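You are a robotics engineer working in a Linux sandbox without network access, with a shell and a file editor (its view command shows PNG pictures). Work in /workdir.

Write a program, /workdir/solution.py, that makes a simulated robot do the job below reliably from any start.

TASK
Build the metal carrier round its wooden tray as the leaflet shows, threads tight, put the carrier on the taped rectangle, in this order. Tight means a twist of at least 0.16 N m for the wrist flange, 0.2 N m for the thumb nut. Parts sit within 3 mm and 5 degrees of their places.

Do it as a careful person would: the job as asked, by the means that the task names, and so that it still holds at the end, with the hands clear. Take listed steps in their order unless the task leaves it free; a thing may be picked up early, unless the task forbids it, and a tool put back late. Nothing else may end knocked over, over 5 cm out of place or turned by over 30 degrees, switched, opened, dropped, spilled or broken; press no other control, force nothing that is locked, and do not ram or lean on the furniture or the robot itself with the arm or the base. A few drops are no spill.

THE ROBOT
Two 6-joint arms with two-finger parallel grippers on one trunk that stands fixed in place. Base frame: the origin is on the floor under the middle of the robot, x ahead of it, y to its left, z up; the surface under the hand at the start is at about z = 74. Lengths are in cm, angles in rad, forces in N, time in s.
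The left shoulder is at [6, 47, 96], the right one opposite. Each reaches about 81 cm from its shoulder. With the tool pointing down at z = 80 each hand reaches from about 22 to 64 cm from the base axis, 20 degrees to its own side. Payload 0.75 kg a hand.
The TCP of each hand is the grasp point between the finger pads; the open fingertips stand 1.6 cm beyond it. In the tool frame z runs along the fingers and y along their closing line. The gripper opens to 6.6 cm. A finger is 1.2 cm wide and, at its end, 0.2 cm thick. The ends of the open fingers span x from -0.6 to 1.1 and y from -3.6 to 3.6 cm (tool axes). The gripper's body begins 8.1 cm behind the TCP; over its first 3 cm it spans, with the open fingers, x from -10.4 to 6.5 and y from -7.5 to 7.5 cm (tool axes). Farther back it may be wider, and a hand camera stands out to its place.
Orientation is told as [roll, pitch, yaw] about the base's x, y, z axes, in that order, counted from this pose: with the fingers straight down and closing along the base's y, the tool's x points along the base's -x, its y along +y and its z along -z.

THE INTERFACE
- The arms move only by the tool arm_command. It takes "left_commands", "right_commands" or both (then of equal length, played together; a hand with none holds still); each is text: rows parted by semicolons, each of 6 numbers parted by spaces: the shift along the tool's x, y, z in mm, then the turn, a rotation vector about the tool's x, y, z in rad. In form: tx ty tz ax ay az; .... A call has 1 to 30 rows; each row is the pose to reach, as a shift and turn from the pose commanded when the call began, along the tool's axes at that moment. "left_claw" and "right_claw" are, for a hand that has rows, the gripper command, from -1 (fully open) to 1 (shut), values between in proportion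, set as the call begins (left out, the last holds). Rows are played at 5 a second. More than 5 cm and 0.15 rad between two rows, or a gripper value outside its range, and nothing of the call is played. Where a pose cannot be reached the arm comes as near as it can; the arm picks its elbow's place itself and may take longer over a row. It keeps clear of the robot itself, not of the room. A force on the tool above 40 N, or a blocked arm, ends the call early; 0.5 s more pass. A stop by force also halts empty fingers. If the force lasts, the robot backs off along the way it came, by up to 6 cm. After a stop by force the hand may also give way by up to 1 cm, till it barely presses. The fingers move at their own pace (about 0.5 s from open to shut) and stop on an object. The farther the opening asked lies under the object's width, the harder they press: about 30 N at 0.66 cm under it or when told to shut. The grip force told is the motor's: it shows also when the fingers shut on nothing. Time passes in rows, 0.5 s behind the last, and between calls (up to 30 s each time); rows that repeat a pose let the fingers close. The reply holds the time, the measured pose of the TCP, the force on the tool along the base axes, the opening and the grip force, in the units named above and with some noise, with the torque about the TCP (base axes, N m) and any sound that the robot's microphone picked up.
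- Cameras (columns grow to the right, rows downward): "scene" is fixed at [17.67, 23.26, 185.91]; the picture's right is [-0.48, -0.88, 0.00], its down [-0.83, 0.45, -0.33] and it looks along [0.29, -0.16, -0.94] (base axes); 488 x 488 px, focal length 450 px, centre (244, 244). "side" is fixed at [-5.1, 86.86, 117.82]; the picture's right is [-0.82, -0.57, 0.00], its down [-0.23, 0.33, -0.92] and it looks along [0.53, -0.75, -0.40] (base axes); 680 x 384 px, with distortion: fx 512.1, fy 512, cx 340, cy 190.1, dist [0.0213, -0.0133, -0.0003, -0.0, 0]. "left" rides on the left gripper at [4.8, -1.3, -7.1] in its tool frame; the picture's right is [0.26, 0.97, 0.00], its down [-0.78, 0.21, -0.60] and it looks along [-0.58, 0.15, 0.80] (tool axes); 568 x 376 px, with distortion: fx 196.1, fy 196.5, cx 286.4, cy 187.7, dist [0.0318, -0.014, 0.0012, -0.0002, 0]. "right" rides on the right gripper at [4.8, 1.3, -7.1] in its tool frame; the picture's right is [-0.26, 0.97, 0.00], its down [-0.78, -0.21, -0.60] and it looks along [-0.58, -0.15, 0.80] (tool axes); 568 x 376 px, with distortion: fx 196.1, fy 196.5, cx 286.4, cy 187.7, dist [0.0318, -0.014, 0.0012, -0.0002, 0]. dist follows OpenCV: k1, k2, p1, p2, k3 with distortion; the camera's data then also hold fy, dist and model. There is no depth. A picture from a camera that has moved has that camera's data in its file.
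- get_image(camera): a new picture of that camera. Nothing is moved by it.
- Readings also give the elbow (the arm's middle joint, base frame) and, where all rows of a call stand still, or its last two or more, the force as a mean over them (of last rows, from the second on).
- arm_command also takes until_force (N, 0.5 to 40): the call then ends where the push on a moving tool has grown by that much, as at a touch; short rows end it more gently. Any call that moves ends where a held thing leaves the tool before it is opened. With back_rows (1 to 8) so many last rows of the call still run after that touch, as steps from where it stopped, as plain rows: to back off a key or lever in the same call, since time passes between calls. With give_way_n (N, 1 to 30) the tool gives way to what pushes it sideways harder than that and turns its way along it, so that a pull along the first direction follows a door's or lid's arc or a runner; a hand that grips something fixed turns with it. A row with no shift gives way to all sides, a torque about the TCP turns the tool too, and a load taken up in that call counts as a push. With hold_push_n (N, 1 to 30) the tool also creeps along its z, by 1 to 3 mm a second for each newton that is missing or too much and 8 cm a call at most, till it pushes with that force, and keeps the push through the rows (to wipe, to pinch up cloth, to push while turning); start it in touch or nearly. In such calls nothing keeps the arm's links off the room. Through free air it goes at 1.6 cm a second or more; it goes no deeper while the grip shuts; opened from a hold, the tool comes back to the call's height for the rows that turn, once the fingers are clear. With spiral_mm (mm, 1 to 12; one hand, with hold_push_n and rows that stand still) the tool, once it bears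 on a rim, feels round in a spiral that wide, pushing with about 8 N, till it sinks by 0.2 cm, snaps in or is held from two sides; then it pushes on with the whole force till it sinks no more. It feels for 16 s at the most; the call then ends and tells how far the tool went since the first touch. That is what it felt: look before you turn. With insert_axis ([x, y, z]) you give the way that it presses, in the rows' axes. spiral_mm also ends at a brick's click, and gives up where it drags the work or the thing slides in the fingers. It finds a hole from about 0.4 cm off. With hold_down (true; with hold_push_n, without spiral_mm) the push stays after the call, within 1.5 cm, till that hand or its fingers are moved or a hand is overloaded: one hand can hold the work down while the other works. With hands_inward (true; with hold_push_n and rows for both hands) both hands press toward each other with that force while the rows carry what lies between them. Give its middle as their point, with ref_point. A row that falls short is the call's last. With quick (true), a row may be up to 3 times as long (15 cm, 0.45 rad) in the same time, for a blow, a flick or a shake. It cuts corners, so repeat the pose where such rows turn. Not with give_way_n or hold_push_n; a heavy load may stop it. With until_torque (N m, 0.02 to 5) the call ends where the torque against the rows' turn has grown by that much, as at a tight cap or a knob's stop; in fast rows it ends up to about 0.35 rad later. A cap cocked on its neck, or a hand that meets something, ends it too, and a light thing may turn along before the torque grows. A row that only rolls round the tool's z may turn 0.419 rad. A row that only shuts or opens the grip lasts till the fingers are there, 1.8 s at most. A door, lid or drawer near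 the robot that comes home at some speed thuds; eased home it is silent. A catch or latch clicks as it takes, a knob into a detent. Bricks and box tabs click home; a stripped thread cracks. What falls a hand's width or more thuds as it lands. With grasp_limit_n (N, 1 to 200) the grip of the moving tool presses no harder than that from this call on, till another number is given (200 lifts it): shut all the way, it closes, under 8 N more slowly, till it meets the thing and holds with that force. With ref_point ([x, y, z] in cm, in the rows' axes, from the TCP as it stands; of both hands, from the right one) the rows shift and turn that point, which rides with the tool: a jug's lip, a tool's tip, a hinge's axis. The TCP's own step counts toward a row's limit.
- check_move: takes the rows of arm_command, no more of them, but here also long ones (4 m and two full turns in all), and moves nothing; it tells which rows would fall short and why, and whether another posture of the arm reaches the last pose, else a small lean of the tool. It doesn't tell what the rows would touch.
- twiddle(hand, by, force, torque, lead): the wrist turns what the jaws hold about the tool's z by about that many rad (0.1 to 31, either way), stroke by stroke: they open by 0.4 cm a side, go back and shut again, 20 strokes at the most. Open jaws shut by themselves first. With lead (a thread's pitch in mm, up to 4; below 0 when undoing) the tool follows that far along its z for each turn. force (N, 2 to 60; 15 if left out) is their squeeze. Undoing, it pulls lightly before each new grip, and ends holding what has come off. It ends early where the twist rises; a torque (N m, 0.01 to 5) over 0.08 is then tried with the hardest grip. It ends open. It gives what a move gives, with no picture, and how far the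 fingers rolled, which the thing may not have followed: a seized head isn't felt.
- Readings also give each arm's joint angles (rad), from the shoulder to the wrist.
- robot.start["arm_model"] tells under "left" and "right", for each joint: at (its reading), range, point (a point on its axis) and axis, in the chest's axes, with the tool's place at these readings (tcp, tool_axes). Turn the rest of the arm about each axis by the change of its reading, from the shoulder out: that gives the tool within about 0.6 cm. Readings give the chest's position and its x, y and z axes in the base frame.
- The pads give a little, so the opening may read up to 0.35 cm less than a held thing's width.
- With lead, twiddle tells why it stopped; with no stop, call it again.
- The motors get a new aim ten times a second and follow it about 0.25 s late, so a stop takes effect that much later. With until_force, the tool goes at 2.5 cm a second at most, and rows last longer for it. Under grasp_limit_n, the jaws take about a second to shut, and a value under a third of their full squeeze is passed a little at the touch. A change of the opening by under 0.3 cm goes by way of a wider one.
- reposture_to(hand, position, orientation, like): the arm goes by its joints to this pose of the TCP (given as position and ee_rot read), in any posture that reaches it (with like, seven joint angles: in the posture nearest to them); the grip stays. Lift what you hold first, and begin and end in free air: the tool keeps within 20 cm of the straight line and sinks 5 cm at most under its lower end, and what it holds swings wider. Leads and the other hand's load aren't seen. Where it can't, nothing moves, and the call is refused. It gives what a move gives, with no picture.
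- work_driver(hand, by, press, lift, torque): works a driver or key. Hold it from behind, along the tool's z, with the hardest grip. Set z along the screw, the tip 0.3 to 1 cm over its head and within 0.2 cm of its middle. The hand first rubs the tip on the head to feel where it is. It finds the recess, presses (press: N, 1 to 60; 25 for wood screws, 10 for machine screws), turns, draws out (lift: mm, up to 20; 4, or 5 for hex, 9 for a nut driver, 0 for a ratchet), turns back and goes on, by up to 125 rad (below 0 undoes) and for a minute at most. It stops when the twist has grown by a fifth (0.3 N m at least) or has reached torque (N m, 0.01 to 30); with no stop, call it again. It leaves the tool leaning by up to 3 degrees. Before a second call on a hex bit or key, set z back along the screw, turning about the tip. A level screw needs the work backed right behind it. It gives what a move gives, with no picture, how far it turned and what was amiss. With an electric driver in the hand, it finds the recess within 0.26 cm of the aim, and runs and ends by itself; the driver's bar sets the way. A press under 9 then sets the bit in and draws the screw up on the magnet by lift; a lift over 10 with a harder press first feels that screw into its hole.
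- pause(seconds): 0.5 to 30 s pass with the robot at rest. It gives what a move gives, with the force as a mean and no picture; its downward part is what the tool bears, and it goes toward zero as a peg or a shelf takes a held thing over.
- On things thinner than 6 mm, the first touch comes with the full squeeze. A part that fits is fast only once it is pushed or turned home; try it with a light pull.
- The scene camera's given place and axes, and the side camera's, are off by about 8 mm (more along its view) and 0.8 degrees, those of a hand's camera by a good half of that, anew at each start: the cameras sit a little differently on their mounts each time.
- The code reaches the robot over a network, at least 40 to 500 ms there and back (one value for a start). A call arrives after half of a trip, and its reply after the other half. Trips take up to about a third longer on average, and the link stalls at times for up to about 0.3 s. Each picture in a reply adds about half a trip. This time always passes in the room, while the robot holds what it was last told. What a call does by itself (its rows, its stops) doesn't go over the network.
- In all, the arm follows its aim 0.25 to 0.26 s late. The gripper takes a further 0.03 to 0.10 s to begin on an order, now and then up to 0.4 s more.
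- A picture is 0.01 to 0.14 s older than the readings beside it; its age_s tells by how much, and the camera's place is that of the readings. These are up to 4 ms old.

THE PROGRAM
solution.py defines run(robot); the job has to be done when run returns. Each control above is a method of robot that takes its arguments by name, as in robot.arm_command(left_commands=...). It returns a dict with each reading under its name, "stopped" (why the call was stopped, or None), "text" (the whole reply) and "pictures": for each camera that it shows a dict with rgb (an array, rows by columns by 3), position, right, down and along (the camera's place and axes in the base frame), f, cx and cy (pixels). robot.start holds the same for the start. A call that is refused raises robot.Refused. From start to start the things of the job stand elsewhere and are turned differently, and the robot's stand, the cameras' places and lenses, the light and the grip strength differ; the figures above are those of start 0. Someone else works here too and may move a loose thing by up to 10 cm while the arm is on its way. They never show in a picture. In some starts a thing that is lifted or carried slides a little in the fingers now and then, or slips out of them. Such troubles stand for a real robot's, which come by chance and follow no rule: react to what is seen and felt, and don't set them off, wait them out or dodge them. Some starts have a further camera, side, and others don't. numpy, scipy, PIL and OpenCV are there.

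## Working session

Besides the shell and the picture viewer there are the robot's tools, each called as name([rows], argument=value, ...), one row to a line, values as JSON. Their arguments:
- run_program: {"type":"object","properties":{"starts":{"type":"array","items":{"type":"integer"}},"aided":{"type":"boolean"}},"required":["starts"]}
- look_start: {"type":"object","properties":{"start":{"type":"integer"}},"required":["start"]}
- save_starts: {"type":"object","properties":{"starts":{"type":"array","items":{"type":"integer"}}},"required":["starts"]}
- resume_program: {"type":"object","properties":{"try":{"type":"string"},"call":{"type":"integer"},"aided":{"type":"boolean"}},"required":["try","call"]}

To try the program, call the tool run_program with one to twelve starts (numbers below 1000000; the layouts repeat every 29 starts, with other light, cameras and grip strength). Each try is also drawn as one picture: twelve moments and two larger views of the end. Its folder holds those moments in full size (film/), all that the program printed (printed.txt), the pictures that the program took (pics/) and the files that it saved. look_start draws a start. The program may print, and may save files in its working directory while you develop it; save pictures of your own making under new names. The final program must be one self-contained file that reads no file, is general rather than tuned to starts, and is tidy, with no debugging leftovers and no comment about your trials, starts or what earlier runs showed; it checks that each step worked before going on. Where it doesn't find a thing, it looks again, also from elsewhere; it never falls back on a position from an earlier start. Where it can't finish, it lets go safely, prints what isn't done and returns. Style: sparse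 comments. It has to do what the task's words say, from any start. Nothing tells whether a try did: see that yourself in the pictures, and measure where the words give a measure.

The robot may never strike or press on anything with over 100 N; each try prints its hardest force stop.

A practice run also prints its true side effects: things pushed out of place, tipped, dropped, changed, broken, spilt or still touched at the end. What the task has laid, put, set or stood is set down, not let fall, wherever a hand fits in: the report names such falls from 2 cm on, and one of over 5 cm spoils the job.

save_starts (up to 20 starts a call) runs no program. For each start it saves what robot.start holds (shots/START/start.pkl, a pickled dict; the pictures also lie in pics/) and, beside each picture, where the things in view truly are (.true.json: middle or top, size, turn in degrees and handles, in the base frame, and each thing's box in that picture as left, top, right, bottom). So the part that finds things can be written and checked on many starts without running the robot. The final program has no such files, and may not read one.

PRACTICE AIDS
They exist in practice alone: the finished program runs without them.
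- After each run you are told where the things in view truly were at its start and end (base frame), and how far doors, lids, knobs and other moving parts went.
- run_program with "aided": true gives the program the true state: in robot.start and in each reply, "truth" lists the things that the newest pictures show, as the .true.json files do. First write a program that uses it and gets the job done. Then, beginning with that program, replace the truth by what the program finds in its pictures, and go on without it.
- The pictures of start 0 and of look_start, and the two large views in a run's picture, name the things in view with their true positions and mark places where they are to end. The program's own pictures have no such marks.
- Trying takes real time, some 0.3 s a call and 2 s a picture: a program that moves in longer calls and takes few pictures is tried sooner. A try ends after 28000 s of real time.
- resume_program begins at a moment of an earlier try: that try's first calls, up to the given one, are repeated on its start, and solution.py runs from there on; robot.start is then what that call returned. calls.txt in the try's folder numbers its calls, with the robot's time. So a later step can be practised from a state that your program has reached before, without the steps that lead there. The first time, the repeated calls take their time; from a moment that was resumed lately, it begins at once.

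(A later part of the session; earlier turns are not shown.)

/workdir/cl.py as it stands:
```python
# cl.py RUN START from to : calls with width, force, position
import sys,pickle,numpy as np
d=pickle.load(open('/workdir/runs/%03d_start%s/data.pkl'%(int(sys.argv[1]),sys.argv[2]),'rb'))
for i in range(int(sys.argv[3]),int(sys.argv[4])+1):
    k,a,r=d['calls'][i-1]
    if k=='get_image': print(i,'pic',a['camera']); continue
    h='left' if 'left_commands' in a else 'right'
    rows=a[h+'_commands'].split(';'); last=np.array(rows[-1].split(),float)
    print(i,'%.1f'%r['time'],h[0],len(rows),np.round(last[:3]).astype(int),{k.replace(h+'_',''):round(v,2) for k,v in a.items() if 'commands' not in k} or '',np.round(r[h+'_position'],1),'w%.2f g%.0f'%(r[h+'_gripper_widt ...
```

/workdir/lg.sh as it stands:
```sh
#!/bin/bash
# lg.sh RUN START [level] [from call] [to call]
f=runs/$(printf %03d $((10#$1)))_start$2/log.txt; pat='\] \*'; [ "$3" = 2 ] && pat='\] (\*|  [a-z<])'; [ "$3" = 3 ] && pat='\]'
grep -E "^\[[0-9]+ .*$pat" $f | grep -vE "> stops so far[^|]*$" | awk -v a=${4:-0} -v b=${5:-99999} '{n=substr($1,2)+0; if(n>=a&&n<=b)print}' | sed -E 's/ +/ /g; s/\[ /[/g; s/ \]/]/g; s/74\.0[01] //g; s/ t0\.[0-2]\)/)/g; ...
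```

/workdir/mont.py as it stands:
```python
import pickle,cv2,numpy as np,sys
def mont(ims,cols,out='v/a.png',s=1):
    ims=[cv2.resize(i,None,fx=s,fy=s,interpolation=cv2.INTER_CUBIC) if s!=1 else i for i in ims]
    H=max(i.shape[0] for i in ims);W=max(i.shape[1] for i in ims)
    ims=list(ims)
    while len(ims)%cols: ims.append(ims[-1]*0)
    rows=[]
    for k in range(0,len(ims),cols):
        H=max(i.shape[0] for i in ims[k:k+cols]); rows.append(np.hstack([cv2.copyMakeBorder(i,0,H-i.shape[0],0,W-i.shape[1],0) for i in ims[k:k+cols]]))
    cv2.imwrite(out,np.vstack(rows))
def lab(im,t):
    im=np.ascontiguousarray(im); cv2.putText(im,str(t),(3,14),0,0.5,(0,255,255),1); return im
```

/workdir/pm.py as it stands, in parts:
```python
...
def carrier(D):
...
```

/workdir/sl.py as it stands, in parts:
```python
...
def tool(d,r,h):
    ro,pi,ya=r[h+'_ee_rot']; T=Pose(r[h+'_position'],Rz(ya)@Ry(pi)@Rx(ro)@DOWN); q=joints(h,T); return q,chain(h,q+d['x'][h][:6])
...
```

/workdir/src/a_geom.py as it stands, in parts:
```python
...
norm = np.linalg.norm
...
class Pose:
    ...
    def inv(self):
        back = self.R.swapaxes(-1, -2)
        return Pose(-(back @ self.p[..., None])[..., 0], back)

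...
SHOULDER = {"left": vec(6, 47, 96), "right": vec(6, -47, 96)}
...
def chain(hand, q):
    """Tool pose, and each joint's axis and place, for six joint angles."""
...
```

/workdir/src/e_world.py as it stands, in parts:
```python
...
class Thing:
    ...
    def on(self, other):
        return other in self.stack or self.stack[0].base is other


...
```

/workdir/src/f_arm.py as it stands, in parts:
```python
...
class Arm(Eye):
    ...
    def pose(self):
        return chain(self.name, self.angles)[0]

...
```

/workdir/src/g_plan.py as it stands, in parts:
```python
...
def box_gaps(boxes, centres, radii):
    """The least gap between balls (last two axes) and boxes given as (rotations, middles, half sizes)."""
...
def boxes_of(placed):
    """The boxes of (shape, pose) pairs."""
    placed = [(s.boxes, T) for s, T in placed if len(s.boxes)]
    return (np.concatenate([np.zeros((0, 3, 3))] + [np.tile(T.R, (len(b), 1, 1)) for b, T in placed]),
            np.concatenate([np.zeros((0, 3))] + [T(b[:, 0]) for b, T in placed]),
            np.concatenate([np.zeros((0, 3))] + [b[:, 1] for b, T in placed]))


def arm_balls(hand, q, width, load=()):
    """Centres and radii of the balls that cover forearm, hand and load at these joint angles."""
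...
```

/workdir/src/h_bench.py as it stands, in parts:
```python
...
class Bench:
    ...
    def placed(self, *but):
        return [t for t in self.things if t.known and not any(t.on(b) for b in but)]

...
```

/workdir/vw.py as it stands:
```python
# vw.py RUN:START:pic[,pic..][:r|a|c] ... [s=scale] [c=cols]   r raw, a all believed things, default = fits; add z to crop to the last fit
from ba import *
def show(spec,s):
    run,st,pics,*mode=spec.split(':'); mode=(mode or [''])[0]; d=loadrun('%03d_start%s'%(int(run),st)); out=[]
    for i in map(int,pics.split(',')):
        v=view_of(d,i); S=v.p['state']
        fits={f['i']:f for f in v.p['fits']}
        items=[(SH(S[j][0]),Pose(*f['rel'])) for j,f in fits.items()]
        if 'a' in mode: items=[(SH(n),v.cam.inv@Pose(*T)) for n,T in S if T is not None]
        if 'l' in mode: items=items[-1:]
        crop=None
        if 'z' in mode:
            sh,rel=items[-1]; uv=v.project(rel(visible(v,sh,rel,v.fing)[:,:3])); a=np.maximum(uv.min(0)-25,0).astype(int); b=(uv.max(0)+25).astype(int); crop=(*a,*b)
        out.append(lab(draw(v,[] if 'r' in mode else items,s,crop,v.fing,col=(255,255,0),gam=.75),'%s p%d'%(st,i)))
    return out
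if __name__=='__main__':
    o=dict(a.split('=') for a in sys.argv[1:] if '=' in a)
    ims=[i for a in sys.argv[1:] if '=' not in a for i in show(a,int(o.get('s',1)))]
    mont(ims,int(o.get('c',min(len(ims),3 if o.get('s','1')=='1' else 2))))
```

```bash
cd /workdir && cat > sn.py <<'E'
from dev import *
class _R: Refused=ValueError
def load(run,s,n):
    class Un(pickle.Unpickler):
        def persistent_load(self,p): return _R() if p=='robot' else globals()[p]
    return Un(open('/workdir/runs/%03d_start%d/snap%04d.pkl'%(run,s,n),'rb')).load()
def nearest(B,arm,q=None,k=4):
    q=arm.angles if q is None else q
    balls=[np.c_[(arm.pose.inv@t.pose)(t.shape.balls()[:,:3]),t.shape.balls()[:,3]] for t in B.placed() if t.on(arm)]
    c,r=arm_balls(arm.name,q,arm.width,balls); tool=chain(arm.name,q)[0]; out=[]
    for t in B.placed(arm):
        if len(t.shape.boxes):
            g=box_gaps(boxes_of([(t.shape,t.pose)]),c[:,None],r[:,None]); i=g.argmin(); out.append((round(float(g[i]),2),t.name,np.round(tool.inv(c[i]),1),np.round(t.pose.inv(c[i]),1)))
    return sorted(out,key=lambda o:o[0])[:k]
E
cat > x.py <<'E'
from sn import *
B=load(15,10,543); a=B.left
print(a.pose.p,a.angles,B.carrier.pose.p,np.degrees(B.carrier.pose.yaw), a.pose.R)
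for o in nearest(B,a): print(o)
d=pickle.load(open('runs/015_start10/data.pkl','rb'))
for i in range(539,547):
    k,g,r=d['calls'][i-1]
    if k!='get_image': print(i,r['left_joint angles'],r['left_elbow'],[ (t['centre'],t['yaw']) for t in r['truth'] if t['name']=='carrier'] if 'truth' in r else '')
print(d['calls'][540][1]['left_commands'].split(';')[:8])
E
python x.py
```

```text
[34.768 -5.235 80.629] [ 1.119  0.949  0.908 -0.17   1.142 -2.43 ] [39.613 13.806 74.002] 53.22228376562998 [[ 0.871 -0.447  0.202]
 [-0.444 -0.894 -0.064]
 [ 0.209 -0.034 -0.977]]
(2.17, 'carrier', array([-1.3, -6. , -9.2]), array([-13.1,  -3.4,  15.6]))
(2.63, 'plate', array([-1.3, -6. , -9.2]), array([-5. , -3.4, 15.2]))
(8.62, 'tray', array([ 3.8, -1.6,  3.3]), array([-15.7, -11.4,   3.8]))
(9.0, 'leaflet', array([ 0.1, -2. ,  1.3]), array([-30.8, -17.4,   5.4]))
539 [1.059, 0.962, 0.0, 0.904, -0.07, 1.098, -2.452] [19.52, 22.32, 108.42] [([39.6, 13.5, 82.9], 54.0)]
541 [1.07, 0.956, 0.0, 0.918, -0.068, 1.129, -2.447] [19.52, 22.52, 108.6] [([39.6, 13.5, 82.9], 54.0)]
542 [1.075, 0.951, 0.0, 0.913, -0.082, 1.166, -2.393] [19.38, 22.23, 108.71] [([39.6, 13.5, 82.9], 54.0)]
543 [1.079, 0.946, 0.0, 0.915, -0.079, 1.173, -2.391] [19.45, 22.51, 108.72] [([39.6, 13.5, 82.9], 54.0)]
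544 [1.051, 0.941, 0.0, 0.911, -0.066, 1.234, -2.428] [19.94, 23.06, 108.63] [([39.6, 13.5, 82.9], 54.0)]
545 [1.054, 0.932, 0.0, 0.806, -0.063, 1.381, -2.443] [19.38, 23.02, 109.11] [([39.6, 13.5, 82.9], 54.0)]
546 [1.136, 0.609, 0.0, 0.86, -0.066, 1.648, -2.402] [15.48, 26.64, 117.22] [([39.6, 13.5, 82.9], 54.0)]
['-3.23371 -0.84359 0.22498 0.01026 -0.01188 -0.00225', '-5.93758 2.83494 -21.45229 0.01008 -0.01353 0.00038', '-9.32632 5.87412 -43.13354 0.00996 -0.01527 0.00298', '-13.38665 8.25456 -64.78350 0.00987 -0.01710 0.00556', '-18.10160 9.95795 -86.36257 0.00984 -0.01903 0.00811', '-23.45483 10.96749 -107.83412 0.00985 -0.02104 0.01063', '-29.43190 11.26727 -129.16611 0.00991 -0.02316 0.01313', '-36.01160 10.84301 -150.31754 0.01001 -0.02537 0.01561']
```

```bash
cd /workdir && W=200 ./lg.sh 15 6 1 | grep -v installed | head -12;  W=200 ./lg.sh 15 6 1 | tail -8; W=170 ./lg.sh 15 7 1 | grep -n -i "head\|nut" | head -20
```

```text
[0 0s p0] * STEP 0 finding the parts
[52 122s p23] * STEP 1 room for the tray
[52 122s p23] * STEP 2 the tray
[52 122s p23] * take left tray (34.81 13.21 y89.2) lean30 skew0 cost1.9
[64 142s p24] * TROUBLE the fingers miss the tray grasp<take<fetch<install<persist
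[64 142s p24] * take left tray (34.90 13.22 74.03 y89.1) lean30 skew0 cost1.9
[76 159s p25] * TROUBLE the fingers miss the tray grasp<take<fetch<install<persist
[76 159s p25] * take left tray (34.98 13.06 73.98 y88.4) lean30 skew0 cost1.8
[86 174s p26] * TROUBLE the fingers miss the tray grasp<take<fetch<install<persist
[86 174s p26] * take left tray (35.18 12.99 74.02 y88.0) lean30 skew0 cost1.7
[146 271s p44] * STEP 3 room for building
[146 271s p44] * take left nut (25.38 2.59 y-0.0) lean0 skew0 cost0.0
[1064 1998s p245] * take left coupler (29.06 -5.00 73.93 y149.6) lean0 skew0 cost1.5
[1090 2050s p249] * click True w2.59 F[3. -2. 5.] T[5.42 -0.06 20.1] y-40 t0
[1094 2056s p250] * installed coupler [0.02 -0.07 0.05|0.0 -0.0 0.0] T[5.42 -0.06 20.1] y-40 t0
[1094 2056s p250] * STEP 10 the carrier onto the rectangle
[1109 2089s p253] * drag (33.54 10.65 y15.8) for (36.06 -44.11 y89.1) -> (32.98 0.84 y19.6) [([33.1, 0.9, 82.9], 20.0)]
[1119 2107s p255] * drag (32.98 0.84 y19.6) for (36.10 -44.05 y89.1) -> (32.28 -9.38 73.94 y27.5) [([32.6, -9.3, 82.9], 28.0)]
[1131 2131s p258] * drag (32.28 -9.38 73.94 y27.5) for (36.10 -44.05 y89.1) -> (33.09 -30.24 y57.5) [([34.2, -29.8, 82.9], 58.0)]
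[1142 2162s p260] * TROUBLE the carrier is not where it should be measure<pull<drag<deliver<persist
26:[308 568s p93] * STEP 6 the head
27:[308 568s p93] * take right head (71.36 -37.90 y17.9) lean30 skew0 cost6.6
28:[312 580s p94] * TROUBLE the head is not where it should be measure<come_to<grasp<take<carry<relay<<genexpr><fetch<install<persist
29:[314 583s p95] * take right head (71.34 -37.98 74.20 y17.8) lean30 skew0 cost6.4
30:[316 586s p96] * TROUBLE the head is not where it should be measure<come_to<grasp<take<carry<relay<<genexpr><fetch<install<persist
31:[318 589s p97] * take right head (71.48 -37.78 74.19 y17.7) lean30 skew0 cost7.0
32:[320 592s p98] * TROUBLE the head is not where it should be measure<come_to<grasp<take<carry<relay<<genexpr><fetch<install<persist
33:[322 595s p99] * take right head (71.35 -37.86 74.20 y17.8) lean30 skew0 cost6.5
34:[324 598s p100] * TROUBLE the head is not where it should be measure<come_to<grasp<take<carry<relay<<genexpr><fetch<install<persist
35:[326 601s p101] * take right head (71.36 -38.00 74.20 y17.9) lean30 skew0 cost6.4
36:[343 633s p105] * TROUBLE the head is not where it should be measure<set_down<carry<relay<<genexpr><fetch<install<persist
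37:[347 638s p107] * take left head (30.64 -10.86 74.02 y88.4) lean-30 skew0 cost1.3
```

```bash
cd /workdir; cat > x.py <<'E'
from sn import *
out=[]
for f in sorted(glob.glob('runs/01[0-5]_*/data.pkl')):
    d=pickle.load(open(f,'rb')); prev={}
    for i,(k,g,r) in enumerate(d['calls']):
        if k!='arm_command': continue
        h='left' if 'left_commands' in g else 'right'
        q=np.delete(r[h+'_joint angles'],2); w=r[h+'_gripper_width']
        if h in prev:
            q0=prev[h]; head=r[h+'_finger_force']>20 and 3.3<w<3.9
            rows=np.array([x.split() for x in g[h+'_commands'].split(';')],float)
            tool,axes,pts=chain(h,q0); rad=lambda p:norm((p-SHOULDER[h])[:2])
            tq=.016*rad(pts[2])+.016*rad(pts[3])+.009*rad(tool.p)
            stop=r['stopped'] and ('40 N' in r['stopped'] or 'blocked' in r['stopped'])
            if stop or head and (q[1]<q0[1]-.02): out.append((head,round(tq,2),round(rad(tool.p)),round(rad(pts[3])),f.split('/')[1],i+1,h[0],len(rows),round(float(q[1]-q0[1]),2),'STOP' if stop else ''))
        prev[h]=q
for o in sorted(out,reverse=True):
    if o[-1] or o[1]>1.8: print(*o)
E
python x.py
```

```text
True 1.99 68 56 014_start9 409 l 11 -0.02 STOP
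True 1.98 68 57 014_start9 413 l 30 -0.0 STOP
True 1.98 68 56 014_start9 411 l 27 -0.01 STOP
True 1.98 67 57 014_start9 414 l 7 0.0 STOP
True 1.97 69 55 015_start20 467 r 21 -0.08 STOP
True 1.97 68 56 014_start9 412 l 30 0.0 STOP
True 1.97 67 57 014_start9 415 l 27 -0.0 STOP
True 1.97 66 57 014_start9 416 l 30 0.0 STOP
True 1.97 65 57 015_start6 631 l 11 -0.08 
True 1.97 65 57 014_start9 418 l 8 -0.0 STOP
True 1.96 66 56 014_start7 372 r 12 -0.07 
True 1.96 65 57 014_start9 419 l 24 0.0 STOP
True 1.96 65 57 014_start9 417 l 30 -0.0 STOP
True 1.96 65 57 014_start7 391 l 12 -0.06 
True 1.96 64 57 014_start9 421 l 30 -0.0 STOP
True 1.96 64 57 014_start9 420 l 30 -0.0 STOP
True 1.95 66 57 014_start7 393 l 30 -0.53 
True 1.95 64 57 015_start6 633 l 30 -0.46 
True 1.95 64 57 014_start9 423 l 24 0.0 STOP
True 1.95 64 57 014_start9 422 l 8 -0.01 STOP
True 1.95 63 57 014_start9 424 l 30 -0.0 STOP
True 1.94 66 56 014_start7 374 r 27 -0.38 
True 1.94 63 57 014_start9 426 l 8 -0.0 STOP
True 1.94 63 57 014_start9 425 l 30 -0.0 STOP
True 1.94 62 57 014_start9 428 l 30 -0.0 STOP
True 1.94 62 57 014_start9 427 l 24 -0.0 STOP
True 1.93 66 55 015_start7 334 r 11 -0.08 
True 1.93 65 56 015_start9 456 l 12 -0.07 
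True 1.93 62 57 014_start9 429 l 30 -0.0 STOP
True 1.93 61 57 014_start9 432 l 30 -0.01 STOP
True 1.93 61 57 014_start9 431 l 23 -0.0 STOP
True 1.92 65 56 015_start9 458 l 24 -0.04 STOP
True 1.91 66 54 015_start20 470 r 30 -0.24 
True 1.91 65 55 015_start7 336 r 30 -0.51 
True 1.91 65 55 014_start11 371 l 12 -0.07 
True 1.91 60 57 015_start10 539 l 11 -0.06 
True 1.91 60 57 014_start9 433 l 30 -0.28 
True 1.9 67 53 015_start20 469 r 30 -0.0 STOP
True 1.9 65 55 014_start11 373 l 28 -0.59 
True 1.9 63 56 015_start9 459 l 30 -0.33 
True 1.9 60 57 015_start10 541 l 24 -0.01 STOP
True 1.89 59 57 015_start10 542 l 30 -0.01 STOP
True 1.88 63 54 015_start5 423 l 12 -0.07 
True 1.88 59 57 015_start10 544 l 25 -0.01 STOP
True 1.88 59 57 015_start10 543 l 30 -0.01 STOP
True 1.88 58 57 015_start10 546 l 30 -0.32 
True 1.87 63 54 015_start5 425 l 30 -0.41 
True 1.87 60 55 015_start5 406 r 11 -0.06 
True 1.87 58 57 015_start10 545 l 30 -0.01 STOP
True 1.86 60 55 015_start5 408 r 18 -0.15 
True 1.84 62 53 014_start3 416 l 12 -0.07 
True 1.83 62 53 014_start3 418 l 23 -0.36 
True 1.83 59 54 015_start9 434 r 11 -0.07 
True 1.83 59 54 014_start9 390 r 11 -0.06 
True 1.83 56 55 015_start12 504 r 11 -0.07 
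True 1.81 56 55 015_start12 506 r 20 -0.18 
False 1.5 47 48 011_start33 507 l 2 0.0 STOP
False 1.33 43 44 011_start33 445 l 2 -0.0 STOP
False 1.29 51 39 015_start13 724 l 3 0.0 STOP
False 1.14 34 35 014_start7 143 l 5 0.0 STOP
False 1.11 38 31 014_start6 58 l 5 -0.0 STOP
False 0.93 27 28 014_start7 277 l 5 -0.0 STOP
False 0.84 25 26 014_start10 351 l 5 0.0 STOP
```

```bash
cd /workdir && python cl.py 15 6 54 64; W=170 ./lg.sh 15 6 3 52 100 | grep -v "^.*watch" | head -24; python vw.py 15:6:23,24,258,259,260,261:a s=1 c=2;  W=170 ./lg.sh 15 6 3 1128 1160 | head -24
```

```text
54 127.7 l 13 [ 148 -150  238]  [25.2 14.4 78.6] w1.23 g0 [ 4 -1  3]  
55 pic left
56 129.8 l 3 [ 0 -3  7]  [25.  14.4 77.7] w1.23 g0 [-6  5  5]  
57 131.1 l 2 [ 1 -2 -5]  [25.2 14.4 77.7] w1.23 g0 [ 2 -3 -2]  
58 133.0 l 5 [-9  0 16]  [25.3 14.5 76.3] w1.21 g0 [-5  6  7]  
59 134.2 l 2 [ 4  2 -4]  [25.2 14.4 76.3] w1.21 g0 [ 1 -1 -2]  
60 135.4 l 2 [0 0 0]  [25.2 14.4 76.3] w1.21 g1 [-1  1 -2]  
61 137.3 l 5 [-1 -1  0] {'grasp_limit_n': 200, 'claw': 1.0} [25.2 14.3 76.4] w0.84 g34 [1 0 2]  
62 138.6 l 2 [1 0 0]  [25.3 14.2 76.5] w0.32 g33 [-1  0  0]  
63 140.2 l 4 [ 1 -1 -1] {'grasp_limit_n': 200, 'claw': 0.62} [25.2 14.2 76.5] w1.21 g0 [-3  0 -2]  
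64 142.4 l 7 [ 14  -2 -24]  [25.1 14.5 78.6] w1.21 g0 [ 1 -2 -7]  
[52 122s p23] 22 left pad sh0.87 ti0.84 pa0.75 off1.2 d [-0.04 0.13 0.09] [0. -0. -0.3]
[52 122s p23] 22 left cartridge sh0.60 ti0.71 pa0.99 off1.5 d [0.14 0.25 -0.01] [0.2 -0.1 -0.8]
[52 122s p23] 22 left cartridge sh0.83 ti0.86 pa1.00 off0.6 d [-0.01 0.11 -0.02] [0.2 -0. 0.3]
[52 122s p23] 22 left cartridge sh0.63 ti0.88 pa0.92 off1.6 d [-0.04 0.3 -0.04] [0.1 -0. -1.]
[52 122s p23] 22 left cartridge sh0.84 ti0.82 pa1.00 off1.4 d [0.04 0.28 -0.02] [0.2 -0. 0.2]
[52 122s p23] 22 left cartridge sh0.62 ti0.82 pa1.00 off1.5 d [0.02 0.29 -0.04] [0.1 -0. 0.]
[52 122s p23] 22 left cartridge sh0.87 ti0.88 pa1.00 off1.4 d [0.02 0.28 -0.02] [0.2 -0. 0.4]
[52 122s p23] 22 left cartridge sh0.64 ti0.72 pa1.00 off1.5 d [0.09 0.28 -0.03] [0.1 -0.1 0.7]
[52 122s p23] 22 left cartridge sh0.87 ti0.92 pa1.00 off1.4 d [-0. 0.26 -0.02] [0.2 -0. 0.5]
[52 122s p23] 22 left cartridge sh0.66 ti0.66 pa1.00 off1.7 d [0.08 0.29 -0.02] [0.1 -0.1 1.]
[52 122s p23] 22 left cartridge sh0.85 ti0.88 pa1.00 off1.4 d [-0.02 0.26 -0.01] [0.2 -0. 0.7]
[52 122s p23] * STEP 1 room for the tray
[52 122s p23] * STEP 2 the tray
[52 122s p23] * take left tray (34.81 13.21 y89.2) lean30 skew0 cost1.9
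[55 128s p24] 23 left tray sh0.72 ti1.00 pa0.42 off1.0 d [0.09 0.06 0.04] [-0. 0.1 0.]
[57 131s p24] settle True 1 [0.01 -0.07 0.04|-0.1 -0.3 -0.1]
[60 135s p24] settle True 2 [0.03 0.04 -0.04|-0.1 -0.2 -0.2]
[64 142s p24] * TROUBLE the fingers miss the tray grasp<take<fetch<install<persist
[64 142s p24] * take left tray (34.90 13.22 74.03 y89.1) lean30 skew0 cost1.9
[66 144s p25] 24 left tray sh0.72 ti1.00 pa0.41 off1.5 d [0.09 -0.26 -0.06] [-0. 0.1 -0.8]
[67 146s p25] settle True 0 [-0.03 -0.03 0.05|0.2 -0.1 -0.0]
[72 152s p25] settle False 4 [0.13 -0.06 0.01|-0.1 -0.2 -0.0]
[76 159s p25] * TROUBLE the fingers miss the tray grasp<take<fetch<install<persist
[76 159s p25] * take left tray (34.98 13.06 73.98 y88.4) lean30 skew0 cost1.8
[1128 2125s p258] 257 left carrier sh0.45 ti0.92 pa0.15 off2.6 d [-0.72 -0.12 -0.06] [-0. 0. -7.8]
[1128 2125s p258] 257 left carrier sh0.73 ti0.85 pa0.15 off2.0 d [-2. 0.7 -0.] [0. 0.1 -8.2]
[1131 2131s p258] * drag (32.28 -9.38 73.94 y27.5) for (36.10 -44.05 y89.1) -> (33.09 -30.24 y57.5) [([34.2, -29.8, 82.9], 58.0)]
[1134 2144s p259] 258 right carrier sh0.89 ti0.99 pa0.16 off1.4 d [-0.02 0.01 -0.06] [0. 0.3 -0.6]
[1135 2146s p259] settle True 0 [0.12 -0.07 0.05|-0.0 -0.4 0.1]
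[1136 2148s p259] settle True 0 [0.07 -0.04 -0.04|0.0 -0.2 0.1]
[1139 2157s p260] 259 right carrier sh0.50 ti0.74 pa0.11 off2.5 d [1.1 -0.09 -0.01] [0.2 -0.1 -5.6]
[1139 2157s p260] 259 right carrier sh0.79 ti0.58 pa0.12 off2.7 d [2.67 0.19 -0.01] [0.1 0.1 -11.9]
[1142 2162s p260] * TROUBLE the carrier is not where it should be measure<pull<drag<deliver<persist
[1144 2167s p261] 260 right carrier sh0.62 ti0.08 pa0.20 off2.9 d [1.71 -0.68 -0.01] [-0. -0. -3.2]
[1146 2169s p262] 261 right carrier sh0.59 ti0.10 pa0.18 off1.8 d [0.99 0.12 0.01] [-0. 0. -3.2]
[1148 2172s p263] hunt 262 carrier (35.77 -32.46 y84.6) {}
[1150 2176s p264] 263 right carrier sh0.95 ti1.00 pa0.12 off0.4 d [0. 0.05 -0.03] [-0. 0. 0.1]
[1152 2178s p265] 264 right carrier sh0.94 ti0.85 pa0.21 off0.7 d [0.05 0.03 -0.05] [-0. -0. 0.1]
[1154 2181s p266] hunt 265 carrier NO {}
[1156 2186s p267] hunt 266 carrier NO {}
[1159 2192s p268] hunt 267 carrier NO {}
```

View /workdir/v/a.png

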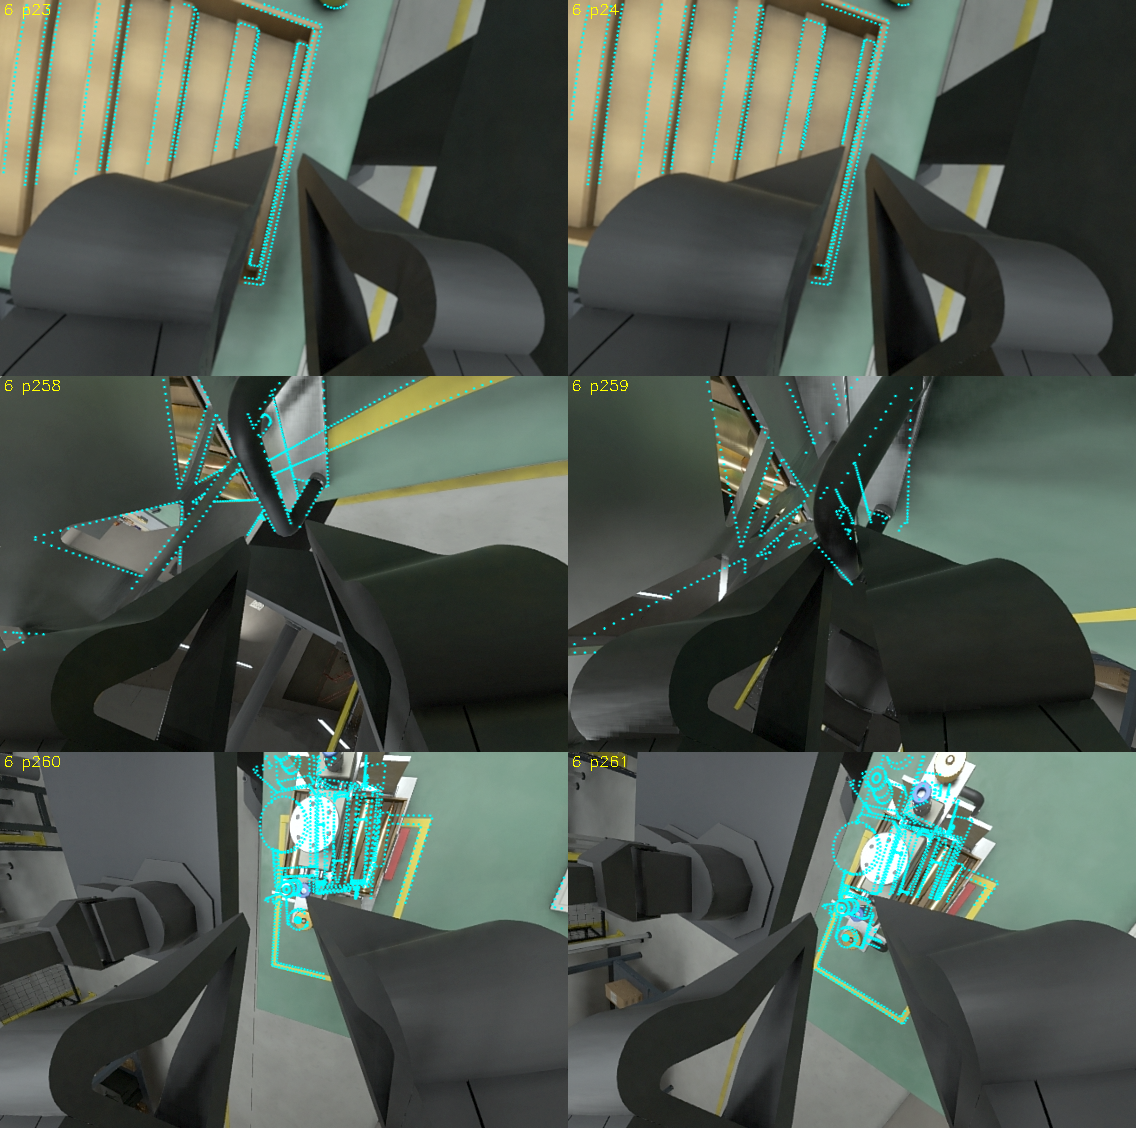

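```bash
cd /workdir && ls runs/015_start7/*.pkl; W=170 ./lg.sh 15 7 1 | sed -n 1,12p;  cat > x.py <<'E'
from sn import *
import re
fs=sorted(glob.glob('runs/015_start7/snap*.pkl'))
d=pickle.load(open('runs/015_start7/data.pkl','rb'))
for f in fs[:9]:
    n=int(f[-8:-4]); B=load(15,7,n); print(n,[(t.name,np.round(t.pose.p[:2],1).tolist()) for t in B.nuts if t.known])
last=None
for i,(k,g,r) in enumerate(d['calls']):
    T=sorted((t['centre'] if 'centre' in t else t['top']) for t in r.get('truth',[]) if 'nut' in t['name'])
    for p in T:
        if last is None: last=[]
        if not any(norm(np.array(p)-q)<.5 for q in last): last.append(np.array(p)); print(i+1,p)
    if i>345: break
E
python x.py
```

```text
runs/015_start7/data.pkl
runs/015_start7/snap0040.pkl
runs/015_start7/snap0084.pkl
runs/015_start7/snap0119.pkl
runs/015_start7/snap0245.pkl
runs/015_start7/snap0308.pkl
runs/015_start7/snap0312.pkl
runs/015_start7/snap0316.pkl
runs/015_start7/snap0320.pkl
runs/015_start7/snap0324.pkl
runs/015_start7/snap0343.pkl
runs/015_start7/snap0351.pkl
[0 0s p0] * STEP 0 finding the parts
[40 86s p18] * STEP 1 room for the tray
[40 86s p18] * STEP 2 the tray
[40 86s p18] * take left tray (39.55 18.52 73.99 y97.9) lean30 skew0 cost0.6
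[84 154s p30] * installed tray [-0.14 -0.05 -0.07|-0.2 0.0 -0.2] T[-0.1 -0.01 1.5] y-180 t0
[84 154s p30] * STEP 3 room for building
[87 168s p31] * take left flange (53.48 12.74 y-0.5) lean15 skew0 cost0.4
[103 198s p35] * set_down flange (29.50 26.50 y180.0) -> (29.39 26.59 73.76 y-179.7)
[119 230s p39] * drag (47.80 -6.89 y-9.3) for (38.00 15.00 y50.9) -> (38.56 14.22 73.93 y48.0 t0.3) [([38.6, 14.1, 82.9], 49.0)]
[119 230s p39] * STEP 4 the cartridges
[119 230s p39] * take left cartridge (36.58 39.31 75.37 y-95.8) lean0 skew0 cost0.0
[144 277s p45] * installed cartridge [-0.02 0.21 -0.02|-0.0 -1.0 -0.2] T[-0.13 -6.64 1.7] y93 t91
40 [('nut', [45.8, -38.1]), ('nut', [53.2, -23.5])]
84 [('nut', [45.8, -38.0]), ('nut', [53.1, -23.4])]
119 [('nut', [45.7, -38.0]), ('nut', [53.1, -23.5])]
245 [('nut', [45.7, -38.0]), ('nut', [53.0, -23.4])]
308 [('nut', [45.8, -38.0]), ('nut', [53.1, -23.4])]
312 [('nut', [45.8, -38.0]), ('nut', [53.1, -23.4])]
316 [('nut', [45.7, -38.0]), ('nut', [53.1, -23.4])]
320 [('nut', [45.8, -38.0]), ('nut', [53.1, -23.4])]
324 [('nut', [45.8, -38.0]), ('nut', [53.1, -23.4])]
1 [27.8, -5.6, 74.7]
1 [46.3, -37.7, 74.7]
342 [28.2, -5.5, 75.0]
```

```bash
cd /workdir && W=170 ./lg.sh 15 7 3 0 40 | grep -i "nut" | head -20; python - <<'E'
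import json
for t in json.load(open('shots/7/pics/000_scene.true.json')) if 0 else []: print(t)
import pickle
d=pickle.load(open('runs/015_start7/data.pkl','rb'))
for k,g,r in d['calls'][:4]:
    if k=='get_image': print([(t['name'][:12],t.get('centre',t.get('top'))) for t in r['truth']]); break
E
python vw.py 15:7:0:a s=2
```

```text
[3 7s p1] hunt 0 nut (46.28 -37.37 y-0.0) {'ease': 0.0}
[3 7s p1] hunt 0 nut NO {'ease': 0.0}
[3 7s p1] hunt 0 nut NO {'ease': 0.1}
[6 18s p2] hunt 1 nut NO {'ease': 0.0}
[6 18s p2] hunt 1 nut (53.40 -22.63 y-0.0) {'ease': 0.2}
[21 49s p9] 8 right nut sh0.00 ti0.00 pa0.00 off0.0 d [0. -0. 0.] [0. 0. 0.]
[21 49s p9] 8 right nut sh0.29 ti0.89 pa1.00 off1.0 d [-0.24 -0.48 -0.] [-0. 0.1 -0.2]
[23 55s p10] 9 right nut sh0.60 ti0.67 pa1.00 off0.9 d [-0.4 -0.19 -0.03] [0. 0. -0.1]
[25 58s p11] 10 right nut sh0.28 ti0.88 pa1.00 off1.9 d [-0.31 0.57 -0.06] [0.1 0. 0.1]
[27 62s p12] 11 right nut sh0.00 ti0.00 pa0.00 off0.0 d [0. -0. -0.] [0. -0. 0.]
[29 64s p13] 12 right nut sh0.00 ti0.00 pa0.00 off0.0 d [0. -0. 0.] [0. -0. 0.]
[29 64s p13] 12 right nut sh0.42 ti0.89 pa1.00 off0.6 d [-0.09 0.2 -0.01] [-0. 0. 0.]
[31 67s p14] 13 right nut sh1.00 ti1.00 pa1.00 off0.3 d [-0.1 -0.1 -0.] [-0. 0. -0.]
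[31 67s p14] 13 right nut sh0.47 ti0.86 pa1.00 off0.2 d [0.04 0.08 0.] [-0. -0. -0.]
[('carrier', [47.6, -7.2, 82.9]), ('short wooden', [38.9, 18.9, 75.1]), ('inert cartri', [32.4, 40.0, 75.4]), ('inert cartri', [35.8, 39.7, 75.4]), ('inert cartri', [39.1, 39.4, 75.4]), ('inert cartri', [42.5, 39.1, 75.4]), ('inert cartri', [45.9, 38.8, 75.4]), ('pierced side', [54.2, 30.9, 82.5]), ('pierced side', [59.2, 30.7, 82.5]), ('air cylinder', [71.7, -37.2, 76.3]), ('thumb nut', [27.8, -5.6, 74.7]), ('thumb nut', [46.3, -37.7, 74.7]), ('wrist flange', [53.1, 13.2, 75.8]), ('blue air cou', [59.8, 16.5, 75.4]), ('blue air cou', [64.5, 8.4, 75.4]), ('taped rectan', [42.5, -38.5, 74.0])]
```

View /workdir/v/a.png

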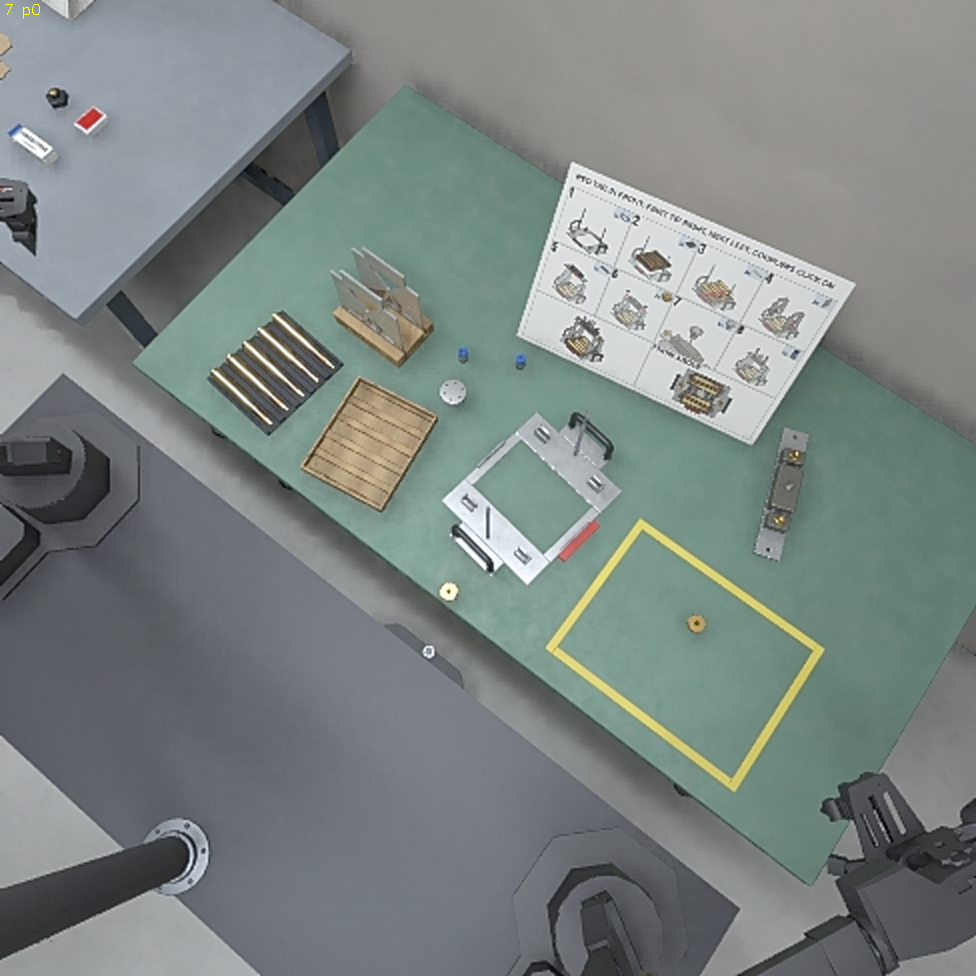

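```bash
cd /workdir && sed -n 1,125p src/a_geom.py; sed -n '/^def pad_shape/,/^def plate_shape/p' src/c_parts.py; cat dv/hooks.py | head -90; cat ed.py
```

```text
"""Builds the cartridge carrier as its leaflet shows and puts it on the taped rectangle."""
import contextlib
import copy
import functools
import itertools

import cv2
import numpy as np
from scipy.optimize import linear_sum_assignment
from scipy.sparse.csgraph import dijkstra
from scipy.spatial import ConvexHull
from scipy.spatial.transform import Rotation

TABLE = 74.0
I3 = np.eye(3)
EX, EY, EZ = I3
DOWN = np.diag([-1.0, 1.0, -1.0])
PI = np.pi
norm = np.linalg.norm
rng = np.random.default_rng(0)


class Trouble(Exception):
    """A step did not work out."""


class Unseen(Trouble):
    def __init__(self, thing):
        super().__init__(f"the {thing.name} is not where it should be")
        self.thing = thing


# ---------------------------------------------------------------- geometry

def vec(*a):
    return np.array(a, float)


def grid(*axes):
    return np.stack(np.meshgrid(*axes, indexing="ij"), -1).reshape(-1, len(axes)).astype(float)


def unit(v):
    return v / (norm(v, axis=-1, keepdims=True) + 1e-12)


def wrap(a, period=2 * PI):
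    return (a + period / 2) % period - period / 2


CROSS = np.array([np.cross(e, I3).T for e in I3])


def skew(v):
    return (v @ CROSS.reshape(3, 9)).reshape(v.shape + (3,))


def exp(w):
    w = np.asarray(w, float)
    a = np.sqrt((w * w).sum(-1))[..., None, None] + 1e-12
    K = skew(w) / a
    return I3 + np.sin(a) * K + (1 - np.cos(a)) * K @ K


def log(R):
    return Rotation.from_matrix(R).as_rotvec()


def turn(axis, a):
    a = np.asarray(a, float)[..., None, None]
    return I3 + np.sin(a) * CROSS[axis] + (1 - np.cos(a)) * (CROSS[axis] @ CROSS[axis])


Rx, Ry, Rz = (functools.partial(turn, axis) for axis in range(3))


class Pose:
    """A place with a rotation, or an array of them."""

    def __init__(self, p=(0, 0, 0), R=I3):
        self.p, self.R = np.asarray(p, float), np.asarray(R, float)
        if self.p.shape[:-1] != self.R.shape[:-2]:
            shape = np.broadcast_shapes(self.p.shape[:-1], self.R.shape[:-2])
            self.p, self.R = np.broadcast_to(self.p, shape + (3,)), np.broadcast_to(self.R, shape + (3, 3))

    def __matmul__(self, o):
        return Pose(self.p + (self.R @ o.p[..., None])[..., 0], self.R @ o.R)

    def __call__(self, pts):
        pts = np.asarray(pts, float)
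        return self.R @ pts + self.p if pts.ndim == 1 else pts @ self.R.swapaxes(-1, -2) + self.p[..., None, :]

    def __getitem__(self, i):
        return Pose(self.p[i], self.R[i])

    @property
    def inv(self):
        back = self.R.swapaxes(-1, -2)
        return Pose(-(back @ self.p[..., None])[..., 0], back)

    @property
    def yaw(self):
        return np.arctan2(self.R[..., 1, 0], self.R[..., 0, 0])

    def shifted(self, d):
        return Pose(self.p + d, self.R)

    def nudged(self, x):
        """Shifted by x[:3] and turned about its own origin by x[3:], in the outer axes."""
        return Pose(self.p + x[..., :3], exp(x[..., 3:]) @ self.R)

    def minus(self, o):
        return np.concatenate([self.p - o.p, log(self.R @ o.R.swapaxes(-1, -2))], -1)


def flat(x, y, yaw=0.0, z=TABLE):
    return Pose(np.stack(np.broadcast_arrays(x, y, z), -1), Rz(yaw))


def both(R):
    """The rotation R for shifts and turns together."""
    return np.kron(np.eye(2), R)


def lever(d):
def pad_shape(x=7.22, y=8.5, z=1.02, floor=0.3, rib=0.54):
    S = Shape()
    S.block((-x, x), (-y, y), (0, floor))
    S.bulk((-x, x), (-y, y), (0, floor))
    for middle in PITCH * np.arange(-2.5, 3):
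        S.block((-x, x), np.clip((middle - rib, middle + rib), -y, y), (floor, z), 0.6)
    S.paint(grid((-5.5, 0, 5.5), PITCH * np.arange(-1.5, 2), [z]), DARK, 1)
    S.paint(grid((-6, -2, 2, 6), (-7.5, -3.4, 0, 3.4, 7.5), [z]), OTHER, 1)
    S.paint(np.r_[grid((-9, 9), (-6, 0, 6), [0]), grid((-5, 0, 5), (-10.3, 10.3), [0])], GROUND, 0.7)
    return S


def plate_shape(x=0.2, y=6.6, z=15.0, shoulder=12.36, tab=4.0, a=3.48, az=11.58, bz=7.0, sill=2.17, c=1.45, cz=5.8,


# ======== development hooks
import pickle, time, traceback, copy
np.set_printoptions(precision=3, suppress=True, linewidth=200)
class D: pics=[]; calls=[]; lines=[]; t=0; B=None; truth=None; n=0; cpu=0
def say(*a):
    D.lines.append('[%d %.0fs p%d] '%(D.n,D.t,len(D.pics))+' '.join(str(x) for x in a))
def PP(T): return None if T is None else (np.array(T.p),np.array(T.R))
def fmt(T): return '(%.2f %.2f %.2f y%.1f t%.1f)'%(*T.p,np.degrees(T.yaw),np.degrees(np.arccos(min(1,abs(T.R[2,2])))))
class Proxy:
    def __init__(s,r): s._r=r; s.start=r.start; s.Refused=r.Refused; D.truth=r.start.get('truth')
    def __getattr__(s,k):
        f=getattr(s._r,k)
        def g(**a):
            D.n+=1
            try: r=f(**a)
            except Exception as e: say('REFUSED',k,str(e)[:300]); raise
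            D.t=r.get('time',D.t)
            if r.get('truth'): D.truth=r['truth']
            D.calls.append((k,{x:y for x,y in a.items()},{x:y for x,y in r.items() if x not in('pictures','arm_model')}))
            if k=='get_image': D.last=dict(r['pictures'][a['camera']]); D.last['truth']=r.get('truth')
            else:
                keys=('time:','left_','right_','chest','left joints','right joints')
                extra=[l for l in r['text'].split('\n') if l and not l.startswith(keys)]
                if extra: say('  <%s>'%k,' | '.join(extra)[:500])
            return r
        return g
def state(B): return [(t.name,PP(t.pose)) if t.known else (t.name,None) for t in B.things]
def wrapm(cls,name):
    def deco(h):
        f=getattr(cls,name); setattr(cls,name,lambda self,*a,**k:h(f,self,*a,**k))
    return deco
@wrapm(Bench,'picture')
def _(f,B,eye):
    v=f(B,eye); D.B=B; p=D.last; p.update(cam=eye.name,q=v.q.copy(),width=getattr(eye,'width',0),n=D.n,t=D.t,fits=[],x=eye.x.copy(),mount=PP(eye.mount),state=state(B))
    p['rgb']=cv2.imencode('.png',p['rgb'])[1]; v.rec=p; v.i=len(D.pics); D.pics.append(p); return v
@wrapm(Bench,'fit')
def _(f,B,view,thing,pose,cov,whole=False):
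    r=f(B,view,thing,pose,cov,whole)
    if not whole:
        d=r.pose.minus(pose)
        view.rec['fits'].append(dict(i=B.things.index(thing),rel=PP(r.rel),guess=PP(pose),share=r.share,tint=r.tint,part=r.part,info=getattr(r,'info',None),held=thing.base is view.eye))
        say('   fit pic',view.i,view.eye.name,thing.name,'sh%.2f ti%.2f pa%.2f off%.1f'%(r.share,r.tint,r.part,getattr(r,'off',0)),'d',np.round(d[:3],2),np.round(np.degrees(d[3:]),1))
    return r
@wrapm(Bench,'hunt')
def _(f,B,view,thing,*a,**k):
    r=f(B,view,thing,*a,**k); say('hunt',view.i,thing.name,fmt(thing.pose) if r else 'NO',k); return r
def dump():
    B=D.B
    out=dict(pics=D.pics,calls=D.calls)
    if B:
        out['x']={e.name:e.x for e in B.arms+[B.scene]}; out['state']=state(B)
        ids={}
        out['sight']=[dict(eye=s.eye.name,q=s.q,mark=None if s.mark is None else ids.setdefault(id(s.mark),len(ids)),pose=s.mark and PP(s.mark.pose),rel=PP(s.rel),W=s.weight,miss=s.miss) for s in B.sightings]
        for a in B.arms: say(a.name,'x',np.round(np.degrees(a.x[:6]),2),np.round(a.x[6:9],2),np.round(np.degrees(a.x[9:]),2),'stick',np.round(a.stick*1000,1))
    pickle.dump(out,open('data.pkl','wb')); open('log.txt','w').write('\n'.join(D.lines)+'\n')
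def tr(name): return [t for t in D.truth if name in t['name']]
def devrun(main,robot):
    t0=time.time(); c0=time.process_time()
    try: main(Proxy(robot))
    except Exception: say(traceback.format_exc()); print(traceback.format_exc()[-600:])
    say('real %.0f cpu %.0f'%(time.time()-t0,time.process_time()-c0)); print(D.lines[-1]); dump()
def sub(f,a,b,n=1):
    f='/workdir/'+f; s=open(f).read(); assert a in s,(f,a); assert n==0 or s.count(a)==1,('many',f,a); open(f,'w').write(s.replace(a,b))
def between(f,a,b,new):
    f='/workdir/'+f; s=open(f).read(); i=s.index(a); j=s.index(b,i+1) if b else len(s); open(f,'w').write(s[:i]+new+s[j:])
```

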